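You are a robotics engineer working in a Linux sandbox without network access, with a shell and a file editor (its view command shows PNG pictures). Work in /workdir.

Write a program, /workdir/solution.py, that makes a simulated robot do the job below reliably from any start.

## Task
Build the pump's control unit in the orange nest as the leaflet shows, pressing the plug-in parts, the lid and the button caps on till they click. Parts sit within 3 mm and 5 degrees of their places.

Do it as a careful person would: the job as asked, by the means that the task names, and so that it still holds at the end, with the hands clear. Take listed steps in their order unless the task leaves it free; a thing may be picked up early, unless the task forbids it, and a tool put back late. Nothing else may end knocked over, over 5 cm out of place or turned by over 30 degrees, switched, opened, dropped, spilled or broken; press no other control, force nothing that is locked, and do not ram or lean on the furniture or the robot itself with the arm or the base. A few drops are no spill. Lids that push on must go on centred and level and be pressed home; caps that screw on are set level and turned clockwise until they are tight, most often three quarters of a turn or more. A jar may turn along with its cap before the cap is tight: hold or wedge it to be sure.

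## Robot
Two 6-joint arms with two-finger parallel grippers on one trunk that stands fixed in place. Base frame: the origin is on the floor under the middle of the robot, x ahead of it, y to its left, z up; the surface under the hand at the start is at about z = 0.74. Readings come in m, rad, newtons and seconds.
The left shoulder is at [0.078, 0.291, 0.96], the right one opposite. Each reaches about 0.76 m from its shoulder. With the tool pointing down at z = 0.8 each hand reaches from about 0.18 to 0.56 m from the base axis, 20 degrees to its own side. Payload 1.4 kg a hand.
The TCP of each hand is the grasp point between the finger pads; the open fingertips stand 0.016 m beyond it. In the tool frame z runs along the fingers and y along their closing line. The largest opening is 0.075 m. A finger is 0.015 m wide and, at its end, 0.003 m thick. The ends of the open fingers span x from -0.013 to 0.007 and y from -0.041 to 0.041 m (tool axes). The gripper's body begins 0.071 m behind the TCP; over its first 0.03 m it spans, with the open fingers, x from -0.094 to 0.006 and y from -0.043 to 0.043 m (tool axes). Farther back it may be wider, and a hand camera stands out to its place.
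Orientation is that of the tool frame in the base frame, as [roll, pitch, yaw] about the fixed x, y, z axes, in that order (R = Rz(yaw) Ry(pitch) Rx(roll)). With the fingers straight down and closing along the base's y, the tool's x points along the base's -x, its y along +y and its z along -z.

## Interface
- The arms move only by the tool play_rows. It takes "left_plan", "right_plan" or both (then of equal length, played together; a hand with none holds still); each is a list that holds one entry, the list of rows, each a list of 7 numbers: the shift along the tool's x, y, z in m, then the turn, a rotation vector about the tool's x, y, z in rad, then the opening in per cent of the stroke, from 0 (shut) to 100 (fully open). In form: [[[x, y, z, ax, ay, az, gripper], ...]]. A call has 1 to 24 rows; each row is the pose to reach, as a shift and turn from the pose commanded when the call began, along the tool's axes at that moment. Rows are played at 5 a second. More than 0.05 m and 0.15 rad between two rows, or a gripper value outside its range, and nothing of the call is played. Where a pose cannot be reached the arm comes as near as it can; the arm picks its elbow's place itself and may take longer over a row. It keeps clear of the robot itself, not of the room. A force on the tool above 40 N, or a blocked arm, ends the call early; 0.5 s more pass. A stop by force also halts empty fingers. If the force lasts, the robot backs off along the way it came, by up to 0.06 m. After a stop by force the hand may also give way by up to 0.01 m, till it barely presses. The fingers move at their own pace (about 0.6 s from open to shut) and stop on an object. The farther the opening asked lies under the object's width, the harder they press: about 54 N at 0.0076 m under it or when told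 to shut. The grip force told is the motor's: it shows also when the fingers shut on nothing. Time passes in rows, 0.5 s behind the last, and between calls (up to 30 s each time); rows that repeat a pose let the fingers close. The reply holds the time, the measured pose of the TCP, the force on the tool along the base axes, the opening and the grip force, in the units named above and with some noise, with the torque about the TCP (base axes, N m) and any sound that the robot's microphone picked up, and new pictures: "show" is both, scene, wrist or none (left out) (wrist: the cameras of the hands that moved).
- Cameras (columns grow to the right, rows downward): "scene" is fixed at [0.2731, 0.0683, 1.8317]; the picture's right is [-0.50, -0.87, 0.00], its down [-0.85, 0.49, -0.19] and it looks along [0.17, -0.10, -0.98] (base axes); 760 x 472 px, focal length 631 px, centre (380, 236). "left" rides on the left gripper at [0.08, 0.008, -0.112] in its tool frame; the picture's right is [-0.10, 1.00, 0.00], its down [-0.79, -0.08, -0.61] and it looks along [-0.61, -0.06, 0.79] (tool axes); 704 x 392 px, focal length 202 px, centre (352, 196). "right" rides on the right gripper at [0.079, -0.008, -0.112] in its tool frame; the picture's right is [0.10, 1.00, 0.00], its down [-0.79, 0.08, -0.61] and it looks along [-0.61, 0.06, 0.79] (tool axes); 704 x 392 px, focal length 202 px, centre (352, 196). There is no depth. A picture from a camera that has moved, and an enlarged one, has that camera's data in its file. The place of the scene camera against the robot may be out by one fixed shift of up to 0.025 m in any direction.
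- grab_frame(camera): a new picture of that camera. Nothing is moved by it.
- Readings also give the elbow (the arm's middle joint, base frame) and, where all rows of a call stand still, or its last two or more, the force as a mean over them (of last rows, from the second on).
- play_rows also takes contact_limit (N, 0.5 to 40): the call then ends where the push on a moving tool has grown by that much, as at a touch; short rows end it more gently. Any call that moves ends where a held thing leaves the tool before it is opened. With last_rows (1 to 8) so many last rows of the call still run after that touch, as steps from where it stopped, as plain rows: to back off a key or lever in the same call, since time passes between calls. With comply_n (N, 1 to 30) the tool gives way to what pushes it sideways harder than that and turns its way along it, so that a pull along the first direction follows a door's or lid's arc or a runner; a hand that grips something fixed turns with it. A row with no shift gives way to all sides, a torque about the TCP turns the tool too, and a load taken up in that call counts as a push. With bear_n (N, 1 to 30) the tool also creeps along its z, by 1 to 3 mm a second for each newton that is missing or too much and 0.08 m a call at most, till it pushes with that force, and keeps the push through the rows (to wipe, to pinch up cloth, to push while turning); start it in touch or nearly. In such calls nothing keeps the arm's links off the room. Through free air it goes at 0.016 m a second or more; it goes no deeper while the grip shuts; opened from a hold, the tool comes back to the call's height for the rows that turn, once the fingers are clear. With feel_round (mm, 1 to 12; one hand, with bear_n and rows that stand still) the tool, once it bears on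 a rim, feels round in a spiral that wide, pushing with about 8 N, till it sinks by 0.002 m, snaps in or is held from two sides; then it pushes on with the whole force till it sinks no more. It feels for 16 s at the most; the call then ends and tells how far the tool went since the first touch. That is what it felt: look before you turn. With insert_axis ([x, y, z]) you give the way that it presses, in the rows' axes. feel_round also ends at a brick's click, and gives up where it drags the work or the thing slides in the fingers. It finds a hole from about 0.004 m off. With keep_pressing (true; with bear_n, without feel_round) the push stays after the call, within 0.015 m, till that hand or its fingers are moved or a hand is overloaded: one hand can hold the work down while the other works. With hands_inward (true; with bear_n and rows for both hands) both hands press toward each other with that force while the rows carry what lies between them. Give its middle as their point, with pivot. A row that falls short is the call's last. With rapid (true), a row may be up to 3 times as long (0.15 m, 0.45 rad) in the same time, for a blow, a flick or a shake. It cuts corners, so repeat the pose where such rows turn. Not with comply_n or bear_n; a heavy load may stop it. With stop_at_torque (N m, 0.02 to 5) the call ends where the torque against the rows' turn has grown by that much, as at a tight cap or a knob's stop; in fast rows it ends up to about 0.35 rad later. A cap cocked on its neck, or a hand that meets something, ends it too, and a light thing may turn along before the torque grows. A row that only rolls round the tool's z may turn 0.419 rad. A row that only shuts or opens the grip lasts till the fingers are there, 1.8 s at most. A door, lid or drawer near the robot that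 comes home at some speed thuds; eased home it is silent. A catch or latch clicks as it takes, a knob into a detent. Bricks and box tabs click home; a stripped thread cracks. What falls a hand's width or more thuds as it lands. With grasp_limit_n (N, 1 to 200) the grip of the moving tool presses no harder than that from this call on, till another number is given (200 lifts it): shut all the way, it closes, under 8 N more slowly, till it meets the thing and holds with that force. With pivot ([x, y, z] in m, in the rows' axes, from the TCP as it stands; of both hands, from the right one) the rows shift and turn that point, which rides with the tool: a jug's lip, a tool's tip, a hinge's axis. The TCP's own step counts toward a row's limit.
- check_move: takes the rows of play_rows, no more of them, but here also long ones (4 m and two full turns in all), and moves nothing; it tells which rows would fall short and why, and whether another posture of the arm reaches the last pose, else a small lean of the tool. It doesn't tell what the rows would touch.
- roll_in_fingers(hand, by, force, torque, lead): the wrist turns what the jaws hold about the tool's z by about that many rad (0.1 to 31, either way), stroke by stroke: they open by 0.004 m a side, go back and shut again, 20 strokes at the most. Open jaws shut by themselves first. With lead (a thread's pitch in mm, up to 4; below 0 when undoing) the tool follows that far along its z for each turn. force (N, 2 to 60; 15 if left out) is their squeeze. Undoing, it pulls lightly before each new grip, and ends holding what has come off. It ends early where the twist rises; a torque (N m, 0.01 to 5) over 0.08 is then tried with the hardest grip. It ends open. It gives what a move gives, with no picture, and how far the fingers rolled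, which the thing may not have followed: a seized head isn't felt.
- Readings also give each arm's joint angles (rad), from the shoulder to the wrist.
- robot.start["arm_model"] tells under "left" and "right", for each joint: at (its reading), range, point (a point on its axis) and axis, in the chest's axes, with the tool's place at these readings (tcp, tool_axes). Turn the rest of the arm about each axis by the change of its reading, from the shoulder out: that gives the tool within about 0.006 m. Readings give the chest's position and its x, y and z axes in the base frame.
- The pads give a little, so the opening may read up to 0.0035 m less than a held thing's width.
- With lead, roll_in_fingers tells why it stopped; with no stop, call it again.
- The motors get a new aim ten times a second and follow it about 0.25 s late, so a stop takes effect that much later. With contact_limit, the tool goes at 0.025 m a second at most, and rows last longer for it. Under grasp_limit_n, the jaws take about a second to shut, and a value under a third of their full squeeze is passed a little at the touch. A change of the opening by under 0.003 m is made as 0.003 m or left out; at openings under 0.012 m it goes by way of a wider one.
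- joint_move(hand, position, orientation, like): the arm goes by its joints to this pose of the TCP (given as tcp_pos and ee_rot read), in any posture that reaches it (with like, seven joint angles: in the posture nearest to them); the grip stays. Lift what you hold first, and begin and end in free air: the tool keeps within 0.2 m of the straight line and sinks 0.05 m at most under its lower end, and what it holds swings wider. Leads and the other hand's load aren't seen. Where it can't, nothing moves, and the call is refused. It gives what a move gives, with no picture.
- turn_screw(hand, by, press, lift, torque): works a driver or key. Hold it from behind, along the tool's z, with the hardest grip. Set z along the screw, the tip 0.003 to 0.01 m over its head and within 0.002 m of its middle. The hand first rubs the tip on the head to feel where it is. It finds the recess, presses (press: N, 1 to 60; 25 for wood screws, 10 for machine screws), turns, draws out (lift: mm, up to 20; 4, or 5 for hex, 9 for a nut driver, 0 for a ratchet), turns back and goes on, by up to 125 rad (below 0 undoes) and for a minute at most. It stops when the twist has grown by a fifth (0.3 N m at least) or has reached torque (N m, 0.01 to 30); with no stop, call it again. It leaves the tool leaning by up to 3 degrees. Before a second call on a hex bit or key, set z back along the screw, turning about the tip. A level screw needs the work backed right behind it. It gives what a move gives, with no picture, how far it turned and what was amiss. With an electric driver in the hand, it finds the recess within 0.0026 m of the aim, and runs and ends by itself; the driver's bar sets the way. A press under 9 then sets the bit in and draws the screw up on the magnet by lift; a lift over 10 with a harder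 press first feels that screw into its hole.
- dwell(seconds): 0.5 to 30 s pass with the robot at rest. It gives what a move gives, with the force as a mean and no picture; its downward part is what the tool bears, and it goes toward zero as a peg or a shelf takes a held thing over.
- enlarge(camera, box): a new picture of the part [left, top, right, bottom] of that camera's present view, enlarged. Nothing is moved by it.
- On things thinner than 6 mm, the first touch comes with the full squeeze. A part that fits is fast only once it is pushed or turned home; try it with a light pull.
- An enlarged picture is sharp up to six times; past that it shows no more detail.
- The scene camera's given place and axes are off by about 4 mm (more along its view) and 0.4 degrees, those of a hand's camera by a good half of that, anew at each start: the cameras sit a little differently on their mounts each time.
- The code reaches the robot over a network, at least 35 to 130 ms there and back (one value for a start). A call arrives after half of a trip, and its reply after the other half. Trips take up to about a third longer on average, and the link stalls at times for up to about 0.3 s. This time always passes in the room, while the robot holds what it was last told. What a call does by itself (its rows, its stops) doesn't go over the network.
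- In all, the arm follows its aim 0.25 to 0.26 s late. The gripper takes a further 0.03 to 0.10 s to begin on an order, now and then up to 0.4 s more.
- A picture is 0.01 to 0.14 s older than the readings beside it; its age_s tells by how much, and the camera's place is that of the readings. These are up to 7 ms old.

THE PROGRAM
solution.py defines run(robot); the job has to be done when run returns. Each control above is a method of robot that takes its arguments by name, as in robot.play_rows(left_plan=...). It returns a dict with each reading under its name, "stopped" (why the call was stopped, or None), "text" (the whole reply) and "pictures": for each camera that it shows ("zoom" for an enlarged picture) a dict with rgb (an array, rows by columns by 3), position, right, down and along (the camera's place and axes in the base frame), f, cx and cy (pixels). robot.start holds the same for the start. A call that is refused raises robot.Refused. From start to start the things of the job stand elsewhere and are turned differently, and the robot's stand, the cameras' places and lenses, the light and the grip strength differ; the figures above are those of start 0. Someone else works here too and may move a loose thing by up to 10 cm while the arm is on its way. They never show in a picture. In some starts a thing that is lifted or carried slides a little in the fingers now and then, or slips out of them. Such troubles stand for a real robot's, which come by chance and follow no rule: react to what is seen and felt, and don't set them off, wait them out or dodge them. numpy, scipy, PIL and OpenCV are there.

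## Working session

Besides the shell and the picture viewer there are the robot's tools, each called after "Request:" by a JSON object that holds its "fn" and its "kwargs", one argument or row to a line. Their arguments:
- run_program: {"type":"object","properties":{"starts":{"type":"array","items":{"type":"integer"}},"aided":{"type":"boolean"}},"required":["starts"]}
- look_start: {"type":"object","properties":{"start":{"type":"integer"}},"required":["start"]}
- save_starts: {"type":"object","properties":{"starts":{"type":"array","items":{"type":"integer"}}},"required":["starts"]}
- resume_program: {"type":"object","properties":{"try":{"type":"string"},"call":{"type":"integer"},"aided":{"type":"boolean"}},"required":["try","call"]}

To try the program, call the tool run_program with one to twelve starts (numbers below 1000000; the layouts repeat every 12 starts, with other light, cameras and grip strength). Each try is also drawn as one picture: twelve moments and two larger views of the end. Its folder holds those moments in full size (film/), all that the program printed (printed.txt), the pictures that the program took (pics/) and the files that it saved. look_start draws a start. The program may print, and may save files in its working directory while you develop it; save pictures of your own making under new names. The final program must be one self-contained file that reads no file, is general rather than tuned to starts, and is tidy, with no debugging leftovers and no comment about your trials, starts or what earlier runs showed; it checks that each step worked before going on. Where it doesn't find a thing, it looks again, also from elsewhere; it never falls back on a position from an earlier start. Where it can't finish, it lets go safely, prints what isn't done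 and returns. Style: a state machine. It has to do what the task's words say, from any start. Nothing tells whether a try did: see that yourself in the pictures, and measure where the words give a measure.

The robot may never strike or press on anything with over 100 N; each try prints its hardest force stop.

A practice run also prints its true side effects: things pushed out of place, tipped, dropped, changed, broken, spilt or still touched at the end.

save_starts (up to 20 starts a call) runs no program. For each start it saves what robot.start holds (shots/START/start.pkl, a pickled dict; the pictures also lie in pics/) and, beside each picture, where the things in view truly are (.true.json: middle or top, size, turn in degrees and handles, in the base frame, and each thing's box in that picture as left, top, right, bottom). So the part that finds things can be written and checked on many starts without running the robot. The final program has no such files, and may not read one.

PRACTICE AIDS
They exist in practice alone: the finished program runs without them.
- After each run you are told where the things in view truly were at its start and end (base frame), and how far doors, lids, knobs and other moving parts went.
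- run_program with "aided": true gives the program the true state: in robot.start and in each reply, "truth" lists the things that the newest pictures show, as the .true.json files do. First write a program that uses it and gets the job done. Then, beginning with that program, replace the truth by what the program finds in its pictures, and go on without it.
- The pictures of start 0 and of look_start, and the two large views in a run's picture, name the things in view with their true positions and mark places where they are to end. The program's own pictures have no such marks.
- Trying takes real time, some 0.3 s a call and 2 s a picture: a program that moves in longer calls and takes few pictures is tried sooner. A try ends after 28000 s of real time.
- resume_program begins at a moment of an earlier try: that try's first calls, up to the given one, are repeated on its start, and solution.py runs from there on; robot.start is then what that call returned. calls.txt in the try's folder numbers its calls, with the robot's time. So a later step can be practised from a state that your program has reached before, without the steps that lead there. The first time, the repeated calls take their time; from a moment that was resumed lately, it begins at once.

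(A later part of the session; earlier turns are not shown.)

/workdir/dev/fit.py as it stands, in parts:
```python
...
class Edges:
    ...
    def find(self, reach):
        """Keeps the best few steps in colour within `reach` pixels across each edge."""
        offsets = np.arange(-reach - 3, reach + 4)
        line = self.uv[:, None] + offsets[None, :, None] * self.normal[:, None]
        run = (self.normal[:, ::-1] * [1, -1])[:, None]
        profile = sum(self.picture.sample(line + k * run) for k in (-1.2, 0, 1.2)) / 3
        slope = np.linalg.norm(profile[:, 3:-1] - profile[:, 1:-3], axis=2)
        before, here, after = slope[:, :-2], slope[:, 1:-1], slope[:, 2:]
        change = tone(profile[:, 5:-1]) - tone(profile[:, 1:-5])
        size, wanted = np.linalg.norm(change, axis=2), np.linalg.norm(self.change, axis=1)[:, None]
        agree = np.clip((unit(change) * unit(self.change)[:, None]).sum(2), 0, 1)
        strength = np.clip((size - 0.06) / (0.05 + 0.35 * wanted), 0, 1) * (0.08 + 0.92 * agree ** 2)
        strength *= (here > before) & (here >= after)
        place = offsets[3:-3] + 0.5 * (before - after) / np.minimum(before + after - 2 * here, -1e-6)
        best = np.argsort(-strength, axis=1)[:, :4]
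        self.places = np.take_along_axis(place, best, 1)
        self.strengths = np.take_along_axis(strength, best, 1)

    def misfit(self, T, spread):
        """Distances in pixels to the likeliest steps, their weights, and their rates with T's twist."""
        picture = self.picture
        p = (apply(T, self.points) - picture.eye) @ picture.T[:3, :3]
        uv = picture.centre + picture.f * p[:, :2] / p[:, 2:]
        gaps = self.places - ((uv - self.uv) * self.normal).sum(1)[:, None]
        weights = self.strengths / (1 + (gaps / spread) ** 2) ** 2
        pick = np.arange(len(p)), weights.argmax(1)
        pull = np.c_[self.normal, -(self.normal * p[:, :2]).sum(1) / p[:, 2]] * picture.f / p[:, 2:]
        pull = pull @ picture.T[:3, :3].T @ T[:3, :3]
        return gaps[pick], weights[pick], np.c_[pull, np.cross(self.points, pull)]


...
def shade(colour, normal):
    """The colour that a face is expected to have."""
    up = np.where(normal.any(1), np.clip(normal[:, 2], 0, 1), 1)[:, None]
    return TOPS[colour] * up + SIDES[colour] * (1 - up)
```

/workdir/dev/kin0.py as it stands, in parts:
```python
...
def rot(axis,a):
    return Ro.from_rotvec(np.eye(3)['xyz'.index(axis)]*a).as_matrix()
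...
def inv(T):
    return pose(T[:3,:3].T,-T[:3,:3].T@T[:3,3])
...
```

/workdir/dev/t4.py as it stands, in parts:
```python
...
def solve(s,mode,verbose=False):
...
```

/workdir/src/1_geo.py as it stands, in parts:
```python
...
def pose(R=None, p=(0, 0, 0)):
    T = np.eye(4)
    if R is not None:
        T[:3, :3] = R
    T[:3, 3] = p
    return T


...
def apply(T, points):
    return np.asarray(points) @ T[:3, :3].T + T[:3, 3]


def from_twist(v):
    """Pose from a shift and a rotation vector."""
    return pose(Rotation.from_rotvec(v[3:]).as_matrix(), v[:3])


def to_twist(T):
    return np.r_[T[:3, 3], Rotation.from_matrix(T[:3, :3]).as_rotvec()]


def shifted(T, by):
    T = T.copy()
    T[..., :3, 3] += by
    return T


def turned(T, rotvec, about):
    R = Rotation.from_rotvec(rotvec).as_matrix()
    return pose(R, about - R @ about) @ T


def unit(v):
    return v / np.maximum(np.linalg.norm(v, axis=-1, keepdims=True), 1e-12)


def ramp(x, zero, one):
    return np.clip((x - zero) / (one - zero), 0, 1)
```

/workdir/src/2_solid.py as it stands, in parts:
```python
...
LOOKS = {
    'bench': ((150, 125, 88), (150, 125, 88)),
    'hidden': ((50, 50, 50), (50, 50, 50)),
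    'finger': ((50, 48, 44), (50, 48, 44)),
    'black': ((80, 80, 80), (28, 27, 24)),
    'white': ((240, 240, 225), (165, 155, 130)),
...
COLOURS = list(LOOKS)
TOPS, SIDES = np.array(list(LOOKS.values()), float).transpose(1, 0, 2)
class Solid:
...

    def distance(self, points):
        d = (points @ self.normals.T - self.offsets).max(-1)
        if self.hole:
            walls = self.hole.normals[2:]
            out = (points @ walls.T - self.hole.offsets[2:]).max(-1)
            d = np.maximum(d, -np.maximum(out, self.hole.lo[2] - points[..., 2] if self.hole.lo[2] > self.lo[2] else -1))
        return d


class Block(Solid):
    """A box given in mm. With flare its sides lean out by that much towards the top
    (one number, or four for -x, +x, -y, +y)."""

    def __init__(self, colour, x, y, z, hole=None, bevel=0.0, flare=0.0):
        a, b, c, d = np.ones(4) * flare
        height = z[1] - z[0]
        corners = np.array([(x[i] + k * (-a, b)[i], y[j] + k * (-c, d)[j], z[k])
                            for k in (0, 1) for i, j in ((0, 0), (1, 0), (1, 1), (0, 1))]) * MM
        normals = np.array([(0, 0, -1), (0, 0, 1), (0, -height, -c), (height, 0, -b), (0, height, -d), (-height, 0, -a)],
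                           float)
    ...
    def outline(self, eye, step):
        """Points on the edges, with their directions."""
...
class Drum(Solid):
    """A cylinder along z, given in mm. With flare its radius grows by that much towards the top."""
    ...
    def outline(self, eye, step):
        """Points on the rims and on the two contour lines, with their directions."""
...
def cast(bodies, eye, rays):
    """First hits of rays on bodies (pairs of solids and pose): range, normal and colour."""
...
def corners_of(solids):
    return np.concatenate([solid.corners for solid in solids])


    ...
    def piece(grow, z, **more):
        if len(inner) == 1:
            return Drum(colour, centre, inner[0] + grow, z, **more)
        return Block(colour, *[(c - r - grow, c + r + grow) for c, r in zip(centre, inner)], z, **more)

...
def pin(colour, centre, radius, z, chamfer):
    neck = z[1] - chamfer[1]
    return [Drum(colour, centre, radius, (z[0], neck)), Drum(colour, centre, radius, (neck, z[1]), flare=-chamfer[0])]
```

```bash
cd /workdir/src; python3 - <<'E'
s=open('2_solid.py').read()
a=s.index('\n    def distance(');b=s.index('\n\nclass Block')
open('2_solid.py','w').write(s[:a]+s[b:])
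import json
print({t['name']:t['size'] for t in json.load(open('../shots/0/pics/000_scene.true.json'))['things']})
E
cat > 3_parts.py <<'E'


# ---------------------------------------------------------------- the parts (mm)

ROUND = 24
ON_ANY_FACE = (('x', 90), ('y', 90), ('x', 180))
ON_SIDE_OR_TOP = (('y', 90), ('x', 180))


class Kind:
    """A sort of part. Its origin is the middle of its underside.

    turns:  how many turns about z look alike
    rests:  the turns from upright in which it can also lie
    holds:  pairs of faces to pinch: closing axis, middle, size along x, y, z
    levels: heights over the origin that the fingers may have to stay above
    marks:  patterned patches that tell top from bottom: middle and two half sides
    entry:  how far it goes down from the first touch to its seat
    clicks: whether it is pressed home
    """

    def __init__(self, colour, solids, turns=1, rests=(), holds=(), levels=(), marks=(), entry=0.0, clicks=False):
        self.colour, self.solids, self.clicks = colour, solids, clicks
        self.holds, self.levels = holds, np.array(levels) * MM
        self.marks, self.entry = np.array(marks) * MM, entry * MM
        self.corners = corners_of(solids)
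        self.lo, self.hi = self.corners.min(0), self.corners.max(0)
        self.middle = np.r_[0, 0, (self.lo[2] + self.hi[2]) / 2]
        self.radius = np.linalg.norm(self.corners - self.middle, axis=1).max()
        self.large, self.round = self.radius > 0.05, turns == ROUND
        self.turns = np.array([pose(rot('z', 2 * math.pi * k / turns)) for k in range(turns)])
        self.rests = []
        for axis, angle in (('x', 0), *rests):
            R = rot(axis, angle * DEG)
            self.rests.append(pose(R, np.r_[-(R @ self.middle)[:2], -(self.corners @ R[2]).min()]))

    def placed(self, rest, point, yaw):
        """Its pose when it rests over a point."""
        return pose(rot('z', yaw), point) @ rest

    def headings(self, rest, step):
        """The yaws that look different in this rest."""
        period = 2 * math.pi / (len(self.turns) if abs(rest[2, 2]) > 0.9 else 1)
        return np.arange(0, period - 1e-6, period if self.round and abs(rest[2, 2]) > 0.9 else step)


def plug(colour, size, marks):
    x, y, z = size
    return Kind(colour, [Block(colour, (-x / 2, x / 2), (-y / 2, y / 2), (0, z), bevel=0.58)], 2, ON_ANY_FACE,
                [(axis, (0, 0, z / 2), size) for axis in range(3)], (9.5, z - 8), marks, 7, True)


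def button_cap(colour):
    return Kind(colour, pin(colour, (0, 0), 8, (0, 11.8), (1.2, 1.3)), ROUND, ON_SIDE_OR_TOP,
                [(1, (0, 0, 6), (5, 16, 12)), (2, (0, 0, 6), (12, 12, 12))], (2.5, 4),
                [((0, 0, 0), (0, 4.5, 0), (4.5, 0, 0))], 8, True)


def case_solids():
    solids = [Block('black', (-68, 68), (-52, 52), (0, 3.4)),
              *frame('black', (0, 0), (65, 49), (3.4, 19.3), 3, (1.2, 1.3)),
              *frame('white', (-52, 0), (7.3, 30.3), (3.4, 12.5), 2.2, (1.0, 1.15)),
              *pin('white', (54, 36), 3.55, (8.2, 17.5), (1.5, 1.7)),
              *pin('white', (-33, -36), 2.55, (8.2, 17.5), (1.5, 1.7))]
    return solids + [Drum('black', at, 6.4, (3.4, 8.2)) for at in ((54, 36), (54, -36), (-33, 36), (-33, -36), (10.5, 0))]


def board_solids():
    solids = [Block('green', (-51.5, 51.5), (-45, 45), (0, 1.8)),
              Block('yellow', (-11.6, 10.6), (-18.1, 2.1), (1.8, 25.7), bevel=1),
              Block('black', (-12.9, 11.9), (-12, -4), (1.8, 27), bevel=0.6),
              *frame('white', (33.5, -27), (10.25,), (1.8, 8.7), 2.75, (0.8, 0.2))]
    for at, inner in (((-24.5, -34), (11.2, 6.7)), ((35.5, 12), (12.2, 6.2)), ((-12.5, 28), (16.2, 6.2))):
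        solids += frame('white', at, inner, (1.8, 8.85), 2.2, (0.8, 0.2))
    return solids


def lid_solids():
    solids = [Block('blue', (-68, 68), (-52, 52), (6, 35)),
              Block('blue', (-64.6, 64.6), (-48.6, 48.6), (0, 6)),
              *frame('blue', (-2, 28), (21.9, 12.95), (35, 45.9), 2.1),
              Block('hidden', (-23.9, 19.9), (15.05, 40.95), (35, 44)),
              Block('black', (-61.8, 61.8), (-46.8, 2.8), (35, 35.2)),
              Block('hidden', (26, 50), (52, 71), (9, 33))]
    return solids + [piece for x in (-45, -15, 15, 45) for piece in pin('white', (x, -20), 3.55, (35, 43), (0.9, 1.3))]


def sink_solids():
    fins = [Block('metal', (-6.8, 6.8), (y - 1, y + 1), (0, 32.3)) for y in np.linspace(-29, 29, 11)]
    return [Block('metal', (-1.9, 1.9), (-30, 30), (0, 32.3))] + fins


NEST = Kind('orange', [Block('metal', (-93.6, 93.6), (-77.6, 77.6), (-8.4, 0), bevel=1.5),
                       *frame('orange', (0, 0), (68.6, 52.6), (0, 9.9), 8, (2, 2.1))], 2)
CASE = Kind('black', case_solids(), levels=(11.5, 13), entry=10,
            holds=[(0, (66.5, 0, 12), (3, 30, 14.6)), (0, (-66.5, 0, 12), (3, 30, 14.6)),
                   (1, (8, 50.5, 12), (30, 3, 14.6)), (1, (8, -50.5, 12), (30, 3, 14.6))])
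SINK = Kind('metal', sink_solids(), 2, (('y', 90),), levels=(19, 23), entry=9.1, clicks=True,
            holds=[(0, (0, 0, 16), (14, 30, 32)), (1, (0, 0, 16), (14, 60, 32))])
BOARD = Kind('green', board_solids(), levels=(11.5, 15), entry=9.3,
             holds=[(0, (-0.5, -8, 14), (24.8, 8, 25)), (1, (-0.5, -8, 14), (22, 20.2, 23))])
CAPACITOR = Kind('navy', [Drum('navy', (0, 0), 10, (0, 30), bevel=1.0)], ROUND, ON_SIDE_OR_TOP,
                 [(1, (0, 0, 15), (5, 20, 28)), (2, (0, 0, 15), (14, 14, 30))], (12, 20),
                 [((0, 0, 30), (4.5, 0, 0), (0, 4.5, 0))], 7, True)
RELAY = plug('orange', (22, 13, 24), [((0, -6.5, 16.5), (8, 0, 0), (0, 0, 4)), ((0, 6.5, 16.5), (0, 0, 4), (8, 0, 0))])
FUSE = plug('brown', (24, 12, 19), [((0, 0, 19), (9.5, 0, 0), (0, 4, 0))])
DISPLAY = Kind('black', [Block('black', (-16, 16), (-5.9, 5.9), (0, 23), bevel=0.5),
                         Block('white', (-20, 20), (-10.95, 10.95), (23, 33.75), bevel=0.5),
                         Block('black', (-19.85, 19.85), (-10.85, 10.85), (33.75, 33.85))],
               2, (('x', 77.5), ('y', 80), ('x', 180)), levels=(16, 22), entry=7, clicks=True,
               holds=[(0, (0, 0, 28.4), (40, 22, 10.8)), (1, (0, 0, 28.4), (24, 22, 10.8))])
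LID = Kind('blue', lid_solids(), levels=(37,), entry=6, clicks=True,
           holds=[(0, (-2, 25, 40.5), (48, 24, 11)), (1, (0, 28, 40.5), (30, 30, 11))])
RED_CAP, YELLOW_CAP, WHITE_CAP = map(button_cap, ('red', 'yellow', 'white'))

# The leaflet's steps: name, kind, what it goes on, and where. x runs to the robot's right, y away from it.
LEAFLET = (
    ('case', CASE, 'nest', (0, 0, 0)),
    ('heat sink', SINK, 'case', (-52, 0, 3.4)),
    ('board', BOARD, 'case', (10.5, 0, 8.2)),
    ('capacitor', CAPACITOR, 'board', (33.5, -27, 1.8)),
    ('relay', RELAY, 'board', (-24.5, -34, 1.8)),
    ('fuse carrier', FUSE, 'board', (35.5, 12, 1.8)),
    ('display', DISPLAY, 'board', (-12.5, 28, 1.8)),
    ('lid', LID, 'case', (0, 0, 13.3)),
    ('red cap', RED_CAP, 'lid', (-45, -20, 35.2)),
    ('yellow cap', YELLOW_CAP, 'lid', (-15, -20, 35.2)),
    ('first white cap', WHITE_CAP, 'lid', (15, -20, 35.2)),
    ('second white cap', WHITE_CAP, 'lid', (45, -20, 35.2)),
)
E
cat > 4_vision.py <<'E'


# ---------------------------------------------------------------- pictures

BENCH_COLOUR = np.array(LOOKS['bench'][0], np.float32)

# Hue, its tolerance (degrees) and the least saturation of the coloured parts.
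HUES = {'orange': (22, 9, 0.45), 'green': (138, 35, 0.3), 'yellow': (51, 8, 0.68), 'red': (358, 10, 0.35),
        'brown': (13, 12, 0.24), 'navy': (228, 16, 0.4), 'blue': (194, 16, 0.3)}


class Picture:
    """A picture with its camera's pose."""

    def __init__(self, rgb, T, f, cx, cy):
        self.rgb, self.T, self.f = rgb, T, f
        self.centre = np.array([cx, cy], float)
        self.size = np.array(rgb.shape[1::-1])
        self.eye = T[:3, 3]

    def project(self, points):
        p = (points - self.eye) @ self.T[:3, :3]
        return self.centre + self.f * p[..., :2] / np.maximum(p[..., 2:], 1e-3)

    def rays(self, uv):
        flat = (np.atleast_2d(uv) - self.centre) / self.f
        return unit(np.c_[flat, np.ones(len(flat))] @ self.T[:3, :3].T)

    def contains(self, uv, margin=2):
        return ((uv > margin) & (uv < self.size - margin)).all(-1)

    def grain(self, points):
        """Metres to a pixel at these points."""
        return np.maximum((points - self.eye) @ self.T[:3, 2], 0.02) / self.f

    def sample(self, uv):
        return cv2.remap(self.rgb, (uv - 0.5).astype(np.float32), None, cv2.INTER_LINEAR,
                         borderMode=cv2.BORDER_REPLICATE)

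    def reduced(self, by):
        if by <= 1:
            return self
        w, h = self.size // by
        rgb = cv2.resize(self.rgb[:h * by, :w * by], (w, h), interpolation=cv2.INTER_AREA)
        return Picture(rgb, self.T, self.f / by, *(self.centre / by))

    def covered(self, bodies):
        """The pixels that these bodies fill, with a margin."""
        mask = np.zeros(self.rgb.shape[:2], np.uint8)
        for solids, T in bodies:
            for solid in solids:
                corners = apply(T, solid.corners)
                if self.grain(corners).min() > 0.02 / self.f:
                    cv2.fillConvexPoly(mask, cv2.convexHull(self.project(corners).astype(np.int32)), 1)
        return cv2.dilate(mask, np.ones((7, 7), np.uint8))


def tone(rgb):
    return np.log(rgb + 15.0)


def shade(colour, normal):
    """The colour that a face is expected to have."""
    up = np.where(normal.any(1), np.clip(normal[:, 2], 0, 1), 1)[:, None]
    return TOPS[colour] * up + SIDES[colour] * (1 - up)


def likeness(rgb, colour):
    """How much each pixel looks like a colour, from 0 to 1."""
    hue, saturation, value = cv2.split(cv2.cvtColor(rgb, cv2.COLOR_RGB2HSV))
    if colour == 'black':
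        return np.maximum(ramp(saturation, 0.28, 0.18) * ramp(value, 150, 115), ramp(value, 60, 42))
    if colour == 'white':
        return ramp(saturation, 0.25, 0.15) * ramp(value, 130, 175)
    if colour == 'metal':
        return np.maximum(ramp(saturation, 0.33, 0.22), ramp(value, 100, 70))
    middle, tolerance, least = HUES[colour]
    like = ramp(np.abs((hue - middle + 180) % 360 - 180), tolerance + 4, tolerance - 2)
    like *= ramp(saturation, least - 0.07, least + 0.07)
    if colour in ('orange', 'brown'):
        like *= ramp(value + 200 * saturation, *((260, 300) if colour == 'orange' else (310, 270)))
    return like


def spot(kind, picture, grid, valid):
    """Blobs of a part's colour and size over a grid of bench points: (strength, point), strongest first."""
    cell = np.linalg.norm(grid[0, 1] - grid[0, 0])
    grid = grid + UP * (kind.hi[2] - kind.lo[2]) * (0.9 if kind is SINK else 0.5)
    uv = picture.project(grid)
    free = cv2.remap(valid, uv.astype(np.float32), None, cv2.INTER_NEAREST)
    like = likeness(picture.sample(uv), kind.colour) * free
    size = kind.radius / cell
    blob = cv2.GaussianBlur(like.astype(np.float32), (0, 0), 0.5 * size)
    far = int(1.8 * size)
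    ring = np.zeros((2 * far + 1,) * 2, np.uint8)
    for angle in np.arange(24) * math.pi / 12:
        ring[far + round(far * math.sin(angle)), far + round(far * math.cos(angle))] = 1
    strength = blob - 0.9 * cv2.dilate(blob, ring)
    peaks = (blob == cv2.dilate(blob, np.ones((far, far), np.uint8))) & (strength > 0.03)
    return sorted(zip(strength[peaks], grid[peaks]), key=lambda lead: -lead[0])


# ---------------------------------------------------------------- fitting solids to pictures

class Edges:
    """The edges that a picture should show of a group of bodies at pose T, and the change of colour across each."""

    def __init__(self, group, T, picture, others, step):
        points, tangents = [], []
        for solids, place in group:
            eye = apply(inv(T @ place), picture.eye)
            lines = [piece.outline(eye, step) for solid in solids for piece in (solid, solid.hole) if piece]
            points.append(apply(place, np.concatenate([p for line in lines for p in line[0]])))
            tangents.append(np.concatenate([t for line in lines for t in line[1]]) @ place[:3, :3].T)
        points, tangents = np.concatenate(points), np.concatenate(tangents)
        bevel = max(solid.bevel for solids, _ in group for solid in solids)
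        bodies = [(solids, T @ place) for solids, place in group] + others
        world = apply(T, points)
        keep = np.flatnonzero(picture.contains(picture.project(world)))
        sight = world[keep] - picture.eye
        clear = cast(bodies, picture.eye, unit(sight))[0] > np.linalg.norm(sight, axis=1) - 0.6 * MM - 3 * bevel
        keep, sight = keep[clear], sight[clear]
        along = tangents[keep] @ T[:3, :3].T
        across = np.cross(unit(sight), along)
        steep = np.linalg.norm(across, axis=1) > 0.25
        across = unit(across) * (0.3 * MM + 0.5 * bevel)
        (_, normal_a, a), (_, normal_b, b) = (cast(bodies, picture.eye, unit(sight + s * across)) for s in (-1, 1))
        change = tone(shade(b, normal_b)) - tone(shade(a, normal_a))
        hidden = (a == COLOURS.index('hidden')) | (b == COLOURS.index('hidden'))
        good = steep & ~hidden & (np.linalg.norm(change, axis=1) > 0.2)
        self.picture, self.points, self.change = picture, points[keep[good]], change[good]
        world = world[keep[good]]
        self.uv = picture.project(world)
        run = unit(picture.project(world + along[good] * 1e-4) - self.uv)
        self.normal = np.c_[-run[:, 1], run[:, 0]]
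        towards = picture.project(world + across[good]) - self.uv
        self.normal *= np.sign((self.normal * towards).sum(1))[:, None]

    def find(self, reach):
        """Keeps the best few steps in colour within `reach` pixels across each edge."""
        offsets = np.arange(-reach - 3, reach + 4)
        line = self.uv[:, None] + offsets[None, :, None] * self.normal[:, None]
        run = (self.normal[:, ::-1] * [1, -1])[:, None]
        profile = sum(self.picture.sample(line + k * run) for k in (-1.2, 0, 1.2)) / 3
        slope = np.linalg.norm(profile[:, 3:-1] - profile[:, 1:-3], axis=2)
        before, here, after = slope[:, :-2], slope[:, 1:-1], slope[:, 2:]
        change = tone(profile[:, 5:-1]) - tone(profile[:, 1:-5])
        size, wanted = np.linalg.norm(change, axis=2), np.linalg.norm(self.change, axis=1)[:, None]
        agree = np.clip((unit(change) * unit(self.change)[:, None]).sum(2), 0, 1)
        strength = np.clip((size - 0.06) / (0.05 + 0.35 * wanted), 0, 1) * (0.08 + 0.92 * agree ** 2)
        strength *= (here > before) & (here >= after)
        place = offsets[3:-3] + 0.5 * (before - after) / np.minimum(before + after - 2 * here, -1e-6)
        best = np.argsort(-strength, axis=1)[:, :4]
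        self.places = np.take_along_axis(place, best, 1)
        self.strengths = np.take_along_axis(strength, best, 1)

    def misfit(self, T, spread):
        """Distances in pixels to the likeliest steps, their weights, and their rates with T's twist."""
        picture = self.picture
        p = (apply(T, self.points) - picture.eye) @ picture.T[:3, :3]
        uv = picture.centre + picture.f * p[:, :2] / p[:, 2:]
        gaps = self.places - ((uv - self.uv) * self.normal).sum(1)[:, None]
        weights = self.strengths / (1 + (gaps / spread) ** 2) ** 2
        pick = np.arange(len(p)), weights.argmax(1)
        pull = np.c_[self.normal, -(self.normal * p[:, :2]).sum(1) / p[:, 2]] * picture.f / p[:, 2:]
        pull = pull @ picture.T[:3, :3].T @ T[:3, :3]
        return gaps[pick], weights[pick], np.c_[pull, np.cross(self.points, pull)]


def alone(kind):
    return [(kind.solids, np.eye(4))]


def measure(group):
    """The middle of a group of bodies, and its diagonal."""
    corners = np.concatenate([apply(place, corners_of(solids)) for solids, place in group])
    return (corners.min(0) + corners.max(0)) / 2, np.linalg.norm(np.ptp(corners, axis=0))


def fit(group, T, picture, others, doubt, reach, axes=np.eye(3)):
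    """Pulls a group's edges onto the picture's from up to `reach` metres off.

    doubt is how far T may be out: three shifts in mm and three turns in degrees, along `axes`.
    Returns the pose and the share of the expected edges that were found."""
    middle, diagonal = measure(group)
    into = axes.T @ T[:3, :3]
    scale = np.block([[into, into @ np.cross(middle, np.eye(3))], [np.zeros((3, 3)), into]])
    scale /= (np.array(doubt) * np.repeat([MM, DEG], 3))[:, None]
    prior, expected = scale.T @ scale, inv(T)
    while True:
        last = reach <= MM
        centre = apply(T, middle)
        view = picture.reduced(int(reach / picture.grain(centre) / 7))
        grain = view.grain(centre)
        edges = Edges(group, T, view, others, diagonal / (70 if last else 40))
        if len(edges.points) < 12:
            return T, 0.0
        edges.find(max(3, int(reach / grain + 1)))
        for part in (0.7, 0.5, 0.35, 0.25, 0.25, 0.25):
            spread = max(part * reach / grain, 1.2)
            gap, found, J = edges.misfit(T, spread)
            weight = found * min(1, 30 / len(found)) / (0.25 * spread) ** 2
            pull = J.T @ (gap * weight) - prior @ to_twist(expected @ T)
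            T = T @ from_twist(np.linalg.solve(J.T @ (J * weight[:, None]) + prior, pull))
        if last:
            return T, found.mean()
        reach = max(reach / 2.5, MM)


def search(group, guesses, picture, others, reach):
    """Slides each guessed pose over the picture by up to `reach` metres; returns the poses, best first."""
    middle, diagonal = measure(group)
    centre = apply(guesses[0], middle)
    picture = picture.reduced(int(min(diagonal / 32, 2.5 * MM) / picture.grain(centre) + 0.5))
    radius = int(reach / picture.grain(centre)) + 1
    image = cv2.GaussianBlur(tone(picture.rgb), (0, 0), 0.8)
    slope = np.concatenate([cv2.Sobel(image, cv2.CV_32F, *d) / 8 for d in ((1, 0), (0, 1))], axis=2)
    slope /= np.sqrt((slope ** 2).sum(2, keepdims=True) + 0.05 ** 2)
    slope = np.pad(slope, ((radius, radius), (radius, radius), (0, 0)))
    width = 2 * radius + 1
    away = np.hypot(*np.mgrid[-radius:radius + 1, -radius:radius + 1]) / radius
    results = []
    for T in guesses:
        edges = Edges(group, T, picture, others, diagonal / 20)
        if len(edges.points) < 8:
            continue
        wanted = (edges.normal[:, :, None] * unit(edges.change)[:, None]).reshape(-1, 6).astype(np.float32)
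        score = sum(slope[v:v + width, u:u + width] @ w for (u, v), w in zip(edges.uv.astype(int), wanted))
        score = score / (len(wanted) + 8) - 0.05 * away ** 2
        v, u = np.unravel_index(score.argmax(), score.shape)
        centre = apply(T, middle)
        ray = picture.rays(picture.project(centre) + [u - radius, v - radius])[0]
        reached = (centre[2] - picture.eye[2]) / ray[2] if ray[2] < -0.3 else np.linalg.norm(centre - picture.eye)
        results.append((score[v, u], shifted(T, picture.eye + reached * ray - centre)))
    return [T for _, T in sorted(results, key=lambda result: -result[0])]


def colour_match(kind, T, picture, others):
    """How well the part's faces of its main colour have that colour in the picture."""
    uv = picture.project(apply(T, kind.corners))
    uv = np.stack(np.meshgrid(*np.linspace(uv.min(0), uv.max(0), 40).T), -1).reshape(-1, 2)
    uv = uv[picture.contains(uv)]
    if not len(uv):
        return 0.0
    rays = picture.rays(uv)
    reach, _, colour = cast([(kind.solids, T)], picture.eye, rays)
    mine = (colour == COLOURS.index(kind.colour)) & (reach < cast(others, picture.eye, rays)[0])
    return likeness(picture.sample(uv[None]), kind.colour)[0][mine].sum() / (mine.sum() + 1)


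def marks_seen(kind, T, picture, others):
    """Above 0 where the marks that should face the camera show a pattern, below 0 where they are plain."""
    evidence = 0.0
    a, b = np.meshgrid(*[np.linspace(-1, 1, 40)] * 2)
    for middle, u, v in kind.marks:
        points = apply(T, middle + np.outer(a, u) + np.outer(b, v))
        sight = points - picture.eye
        uv = picture.project(points)
        seen = picture.contains(uv) & (cast(others, picture.eye, unit(sight))[0] > np.linalg.norm(sight, axis=1))
        if seen.mean() > 0.6 and unit(sight.mean(0)) @ T[:3, :3] @ unit(np.cross(u, v)) < -0.3:
            rgb = picture.sample(uv[seen][None])
            low, high = np.percentile(tone(rgb[0]), (3, 97), axis=0)
            pattern = max(ramp((high - low).max(), 0.15, 0.35), 1 - 3 * likeness(rgb, kind.colour).mean())
            evidence += 2 * pattern - 1
    return evidence


def recognise(kind, point, picture, others, reach, doubt=(20, 20, 3, 1, 1, 20)):
    """Tries every rest and heading of a part near a point on the bench; returns its pose and a score from 0 to 1."""
    step = (7.5 if kind.radius > 0.03 else 15) * DEG
    guesses = [kind.placed(rest, point, yaw) for rest in kind.rests for yaw in kind.headings(rest, step)]
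    best = (-1, guesses[0], 0.0)
    for T in search(alone(kind), guesses, picture, others, reach)[:4 if kind.large else 8]:
        T, share = fit(alone(kind), T, picture, others, doubt, (7 if kind.large else 2.5) * MM)
        score = share * ramp(colour_match(kind, T, picture, others), 0.1, 0.4)
        best = max(best, (score + 0.08 * marks_seen(kind, T, picture, others), T, score), key=lambda found: found[0])
    return best[1:]
E
cat > 5_arm.py <<'E'


# ---------------------------------------------------------------- the arm's geometry
# Joint angles: azimuth, shoulder, elbow, wrist pitch, wrist roll, spin.

SIDE = {'left': 1, 'right': -1}
DOWN = np.diag([-1.0, 1, -1])
LOWEST = np.array([-2.5, -1.5, 0.42, -1.536, -1.536, -2.059])
HIGHEST = np.array([2.5, 2.059, 3.0, 1.536, 1.536, 2.059])
AXES = [2, 1, 1, 1, 0, 2]
STIFFNESS = np.array([80, 80, 80, 11, 11, 11])
STICTION = np.array([0.28, 0.75, 0.38, 0.42, 0.5, 0.42]) * DEG
UPPER_ARM, FOREARM, WRIST, HAND = 0.264, (0.245, 0.06), 0.074, np.array([0.044, 0, 0.1663])
CAMERA = np.array([0.0795, 0, -0.1127])
WIDEST = 0.075


def shoulder(side):
    return np.array([0.06, 0.3 * side, 0.96])


def links(side, q):
    """The frames of the six joints and of the tool."""
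    steps = (pose(rot('z', q[0]), shoulder(side)),
             pose(rot('y', q[1]), (0.02, 0, 0)),
             pose(rot('y', q[2] - math.pi / 2), (0, 0, UPPER_ARM)),
             pose(rot('y', q[3] - math.pi / 2), (FOREARM[0], 0, FOREARM[1])),
             pose(rot('x', q[4]), (0, 0, -WRIST)),
             pose(rot('z', q[5])),
             pose(DOWN, DOWN @ HAND))
    return list(itertools.accumulate(steps, np.matmul))


def jacobian(side, q, point):
    frames = links(side, q)[:6]
    axes = np.array([T[:3, k] for T, k in zip(frames, AXES)])
    return np.c_[np.cross(axes, point - np.array([T[:3, 3] for T in frames])), axes].T


def joints_for(side, T):
    """The joint angles for tool poses; the elbow is straight where they are out of reach."""
    x, z = -T[..., :3, 0], T[..., :3, 2]
    wrist = T[..., :3, 3] - T[..., :3, :3] @ HAND - shoulder(side)
    azimuth = np.arctan2(wrist[..., 1], wrist[..., 0])
    out = np.stack([np.cos(azimuth), np.sin(azimuth), 0 * azimuth], -1)
    pitch = np.arctan2(-(z * out).sum(-1), -z[..., 2])
    roll = np.arcsin(np.clip((z * np.cross(UP, out)).sum(-1), -1, 1))
    ahead = np.cos(pitch)[..., None] * out - np.sin(pitch)[..., None] * UP
    spin = np.arctan2((x * np.cross(ahead, z)).sum(-1), (x * ahead).sum(-1))
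    r = (wrist * out).sum(-1) - 0.02 + WRIST * np.sin(pitch)
    h = wrist[..., 2] + WRIST * np.cos(pitch)
    lower = math.hypot(*FOREARM)
    bend = np.arccos(np.clip((r * r + h * h - UPPER_ARM ** 2 - lower ** 2) / (2 * UPPER_ARM * lower), -1, 1))
    lean = np.arctan2(r, h) - np.arctan2(lower * np.sin(bend), UPPER_ARM + lower * np.cos(bend))
    elbow = bend + math.atan2(FOREARM[1], FOREARM[0])
    return np.stack([azimuth, lean, elbow, pitch + math.pi - lean - elbow, roll, spin], -1)


def room(q):
    return np.minimum(q - LOWEST, HIGHEST - q)


def strain(q):
    """0 for an easy posture, more near the joints' ends, infinite at them."""
    return np.where(room(q).min(-1) > 0.08, (ramp(room(q), 0.4, 0.08) ** 2).sum(-1), np.inf)


def gripper_solids(width):
    solids = [Block('hidden', (-94, 8), (-width / MM / 2 - 28, width / MM / 2 + 28), (-72, -49)),
              Block('hidden', (-94, 8), (-58, 58), (-101, -72))]
    sections = ((-50, -68, 3, 24), (-11.4, -30, 1.1, 7.8), (15.7, -7, 0.58, 2.95))
    for s in (-1, 1):
        for (z0, back0, in0, out0), (z1, back1, in1, out1) in zip(sections, sections[1:]):
            y = sorted(s * (width / MM / 2 + d) for d in (in0, out0))
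            solids.append(Block('finger', (back0, 5.5), y, (z0, z1),
                                flare=(back0 - back1, 0, *(in0 - in1, out1 - out0)[::s])))
    return solids


def hull_points():
    """Points on the shut gripper: x, y, z, the side that they move to as it opens, and the room that they need."""
    def line(a, b, step):
        return np.linspace(a, b, int(np.linalg.norm(np.subtract(a, b)) / step) + 2)

    def box(x, y, z):
        return np.array(np.meshgrid(line(*x, 18), line(*y, 18), z)).reshape(3, -1).T

    finger = [line((-10, y, 15.7), (5.5, y, 15.7), 4) for y in (0.3, 3)]
    for sections in (((5.5, 3, 15.7), (5.5, 7.8, -11), (5.5, 25, -52), (5.5, 25, -71)),
                     ((-10, 3, 15.7), (-32, 7.8, -11), (-72, 25, -52), (-94, 25, -71)),
                     ((5.5, 0.3, 15.7), (5.5, 1, -25)), ((-10, 0.3, 15.7), (-45, 1, -25))):
        finger += [line(a, b, 5 if a[2] > 0 else 9)[1:] for a, b in zip(sections, sections[1:])]
    finger = np.concatenate(finger)
    body = np.concatenate([box((-94, -94), (-50, 50), (-71, -101)), box((6, 6), (-50, 50), (-71, -101)),
                           box((66, 94), (-22, 22), (-99, -128))])
    points = np.concatenate([finger, finger * [1, -1, 1], body])
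    sides = np.repeat([1, -1, 0], [len(finger), len(finger), len(body)])
    margins = 1.5 + 5 * ramp(np.hypot(points[:, 0], points[:, 2] - 15.7), 12, 110)
    return points * MM, sides, margins * MM


HULL, HULL_SIDES, HULL_MARGINS = hull_points()


def hull(opening):
    return HULL + np.outer(HULL_SIDES, (0, opening / 2, 0))


def camera_mount(side):
    return pose(rot('z', (90 + 5.6 * side) * DEG) @ rot('x', -37.75 * DEG), CAMERA + (0, 0.0078 * side, 0))


def camera_pose(shot):
    R = np.array([shot['right'], shot['down'], shot['along']]).T
    return pose(Rotation.from_matrix(R).as_matrix(), shot['position'])


# ---------------------------------------------------------------- moving an arm

class Interrupted(Exception):
    """The robot ended a move early."""


class Arm:
    """One arm with its camera. Joint angles are as the motors read them; poses are true ones."""

    def __init__(self, robot, hand):
        self.robot, self.hand, self.side = robot, hand, SIDE[hand]
        self.offsets, self.mount = np.zeros(6), camera_mount(self.side)
        self.gain = np.ones(3, np.float32)
        self.opening, self.load, self.heard = WIDEST, np.zeros((0, 3)), ''
        self.read(robot.start)
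        self.aim, self.bias = self.q, np.zeros(6)

    def read(self, reply):
        R = Rotation.from_euler('xyz', reply[self.hand + '_ee_rot']).as_matrix()
        self.q = joints_for(self.side, pose(R, reply[self.hand + '_tcp_pos']))
        self.width = reply[self.hand + '_gripper_width']

    def tool(self, q=None):
        return links(self.side, (self.q if q is None else q) + self.offsets)[6]

    def joints(self, T):
        return joints_for(self.side, T) - self.offsets

    def fingers(self):
        return gripper_solids(self.width), self.tool()

    # -------- pictures

    def develop(self, shot):
        self.q = joints_for(self.side, camera_pose(shot) @ inv(camera_mount(self.side)))
        return Picture(shot['rgb'] * self.gain, self.tool() @ self.mount, shot['f'], shot['cx'], shot['cy'])

    def frame(self):
        return self.develop(self.robot.grab_frame(camera=self.hand)['pictures'][self.hand])

    def zoom(self, points, margin):
        """An enlarged picture round these points."""
        shot = self.robot.start['pictures'][self.hand]
        whole = Picture(shot['rgb'], self.tool() @ self.mount, shot['f'], shot['cx'], shot['cy'])
        uv, pad = whole.project(points), margin / whole.grain(points)[:, None]
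        low, high = (uv - pad).min(0), (uv + pad).max(0)
        size = whole.size * np.clip(((high - low) / whole.size).max(), 1 / 6, 1)
        corner = np.clip((low + high - size) / 2, 0, whole.size - size)
        box = [int(round(v)) for v in (*corner, *(corner + size))]
        return self.develop(self.robot.enlarge(camera=self.hand, box=box)['pictures']['zoom'])

    # -------- plain moves

    def jump(self, q):
        """Goes to a posture by the robot's own joint move, which also tells us what it is commanded to."""
        T, s = links(self.side, q)[6], self.side
        like = [-s * q[0], q[1], 0, q[2], q[3], math.pi / 2 + s * q[4], s * q[5]]
        self.read(self.robot.joint_move(hand=self.hand, position=T[:3, 3].tolist(), like=[float(v) for v in like],
                                        orientation=Rotation.from_matrix(T[:3, :3]).as_euler('xyz').tolist()))
        self.aim = q

    def play(self, path, openings=None):
        """Commands these postures, a row each."""
        openings = np.full(len(path), self.opening) if openings is None else openings
        for first in range(0, len(path), 20):
            some = slice(first, first + 20)
            start = inv(links(self.side, self.aim)[6])
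            rows = [[*to_twist(start @ links(self.side, q)[6]).tolist(), float(100 * opening / WIDEST)]
                    for q, opening in zip(path[some], openings[some])]
            reply = self.robot.play_rows(**{self.hand + '_plan': [rows]})
            self.aim, self.opening = path[some][-1], openings[some][-1]
            self.heard += reply['text']
            self.read(reply)
            if reply['stopped']:
                self.jump(self.raised(self.q, 0.01))
                raise Interrupted(reply['stopped'])

    def glide(self, waypoints, pace=1.0):
        """Follows straight lines in joint space, with a gentle start and end."""
        path = np.clip([self.aim, *waypoints], LOWEST - (0, 0, 0.1, 0, 0, 0), HIGHEST)
        path = np.concatenate([path[:1]] + [np.linspace(a, b, 7)[1:] for a, b in zip(path, path[1:])])
        tools = [links(self.side, q)[6] for q in path]
        steps = np.array([to_twist(inv(a) @ b) for a, b in zip(tools, tools[1:])])
        rows = np.maximum(np.linalg.norm(steps[:, :3], axis=1) / 0.04, np.linalg.norm(steps[:, 3:], axis=1) / 0.125)
        along = np.r_[0, np.cumsum(rows + 1e-6)]
        count = math.ceil(along[-1] / pace) + 2
        k = np.arange(count)
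        speed = np.minimum(np.minimum(k + 1, count - k) / 3, 1)
        marks = np.cumsum(speed) / speed.sum() * along[-1]
        self.play(np.array([np.interp(np.r_[marks, along[-1]], along, joint) for joint in path.T]).T)

    def grip(self, opening):
        self.play([self.aim] * 4, np.full(4, min(opening, WIDEST)))

    def raised(self, q, by):
        """The posture that much higher, leaning outward if the arm needs it."""
        T = shifted(self.tool(q), by * UP)
        lean = 2 * DEG * np.array([math.sin(q[0]), -math.cos(q[0]), 0])
        for k in range(30):
            higher = self.joints(turned(T, k * lean, T[:3, 3]))
            if room(higher).min() > min(0.04, room(q).min() - 0.01):
                return higher
        return q - np.array([0, 2.5, 0, 0, 0, 0]) * by

    def above(self, q, level):
        """The posture raised till the gripper and its load are above a level."""
        points = np.concatenate([hull(self.opening), self.load])
        for _ in range(3):
            short = level - apply(self.tool(q), points)[:, 2].min()
            if short > MM:
                q = self.raised(q, short)
        return q

    def go(self, q, pace=1.0, via=()):
        """Glides to a posture, commanding as much more as friction will hold back."""
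        before = via[-1] if len(via) else self.q
        self.glide([*via, q + self.bias + STICTION * np.clip((q - before) / (0.5 * DEG), -1, 1)], pace)

    def go_straight(self, q, pace=0.4):
        a, b = self.tool(), self.tool(q)
        way = to_twist(inv(a) @ b)
        via = [self.joints(a @ from_twist(way * part)) for part in (0.25, 0.5, 0.75)]
        self.go(q, pace, [step for step in via if room(step).min() > -0.05])

    def lift(self, level):
        higher = self.above(self.q, level)
        if self.tool(higher)[2, 3] > self.tool()[2, 3] + 6 * MM:
            self.go_straight(higher)

    def travel(self, q, level):
        """Goes to above a posture, keeping above a level on the way."""
        self.lift(level)
        path = [self.above(step, level) for step in np.linspace(self.q, self.above(q, level), 7)[1:]]
        self.go(path[-1], 1.0, path[:-1])

    # -------- fine moves

    def settle(self, goal, point, tolerance, axes=np.eye(3), tries=12):
        """Brings a point of the tool to its place at the goal in spite of the joints' stick and slip.

        tolerance is three shifts in mm along `axes` and three turns in degrees. Every joint that
        moves lands a little at random, so each try moves only those that are worth it."""
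        scale = np.block([[axes.T, np.zeros((3, 3))], [np.zeros((3, 3)), np.eye(3)]])
        scale /= (np.array(tolerance) * np.repeat([MM, DEG], 3))[:, None]
        choices = np.array(list(itertools.product((0, 1), repeat=6)))[1:]
        extra = np.zeros(6)
        for _ in range(tries):
            T = self.tool()
            error = scale @ np.r_[apply(goal, point) - apply(T, point), to_twist(goal @ inv(T))[3:]]
            if error @ error < 1:
                return True
            J = scale @ jacobian(self.side, self.q + self.offsets, apply(T, point))
            steps = np.linalg.pinv(J * choices[:, None]) @ error * choices
            left = ((error - steps @ J.T) ** 2).sum(1)
            scatter = choices @ (J * J).sum(0) * (0.12 * DEG) ** 2
            step = steps[np.argmin(np.where(left < 0.6, left + 0.3 * scatter, 1e3 + left))]
            before, push = self.q, np.sign(step) * STICTION
            rest = np.clip(self.aim - before - self.bias, -0.5 * STICTION, 0.5 * STICTION)
            aim = before + self.bias + np.where(step != 0, step + push + np.sign(step) * extra, rest)
            self.play([(self.aim + 3 * aim) / 4, aim])
            moved = (self.q - before) * np.sign(step) > 0.1 * DEG
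            self.bias += 0.4 * moved * (aim - self.q - push - self.bias)
            extra = np.where(moved | (step == 0), 0, extra + 0.1 * DEG)
        return False

    def swung(self, T, point, by):
        """The tool pose reached from T by the shoulder joint alone when a point of the tool has risen by that much."""
        q = self.joints(T)
        rate = jacobian(self.side, q + self.offsets, apply(T, point))[2, 1]
        return self.tool(q + np.array([0, by / rate, 0, 0, 0, 0]))

    def lower(self, point, by):
        """Lowers a point of the tool by the shoulder joint alone, so that the others stay where they are."""
        aim = self.q + self.bias
        aim[1] += self.joints(self.swung(self.tool(), point, -by))[1] - self.q[1] + STICTION[1]
        self.play(np.linspace(self.aim, aim, 7)[[1, 2, 3, 4, 5, 6, 6]])

    def press(self, point, force, pace=0.15):
        """Pushes straight down at a point of the tool, by commanding what the soft joints will give."""
        J = jacobian(self.side, self.q + self.offsets, apply(self.tool(), point))
        self.glide([self.q + self.bias - force * J[2] / STIFFNESS], pace)
E
```

```text
{'black case': [0.136, 0.104, 0.02], 'heat sink': [0.014, 0.06, 0.032], 'circuit board': [0.103, 0.09, 0.028], 'capacitor': [0.02, 0.02, 0.03], 'relay': [0.022, 0.013, 0.024], 'fuse carrier': [0.024, 0.012, 0.019], 'number display': [0.04, 0.022, 0.034], 'blue lid': [0.136, 0.122, 0.046], 'red button cap': [0.016, 0.016, 0.012], 'yellow button cap': [0.016, 0.016, 0.012], 'white button cap': [0.016, 0.016, 0.012]}
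```

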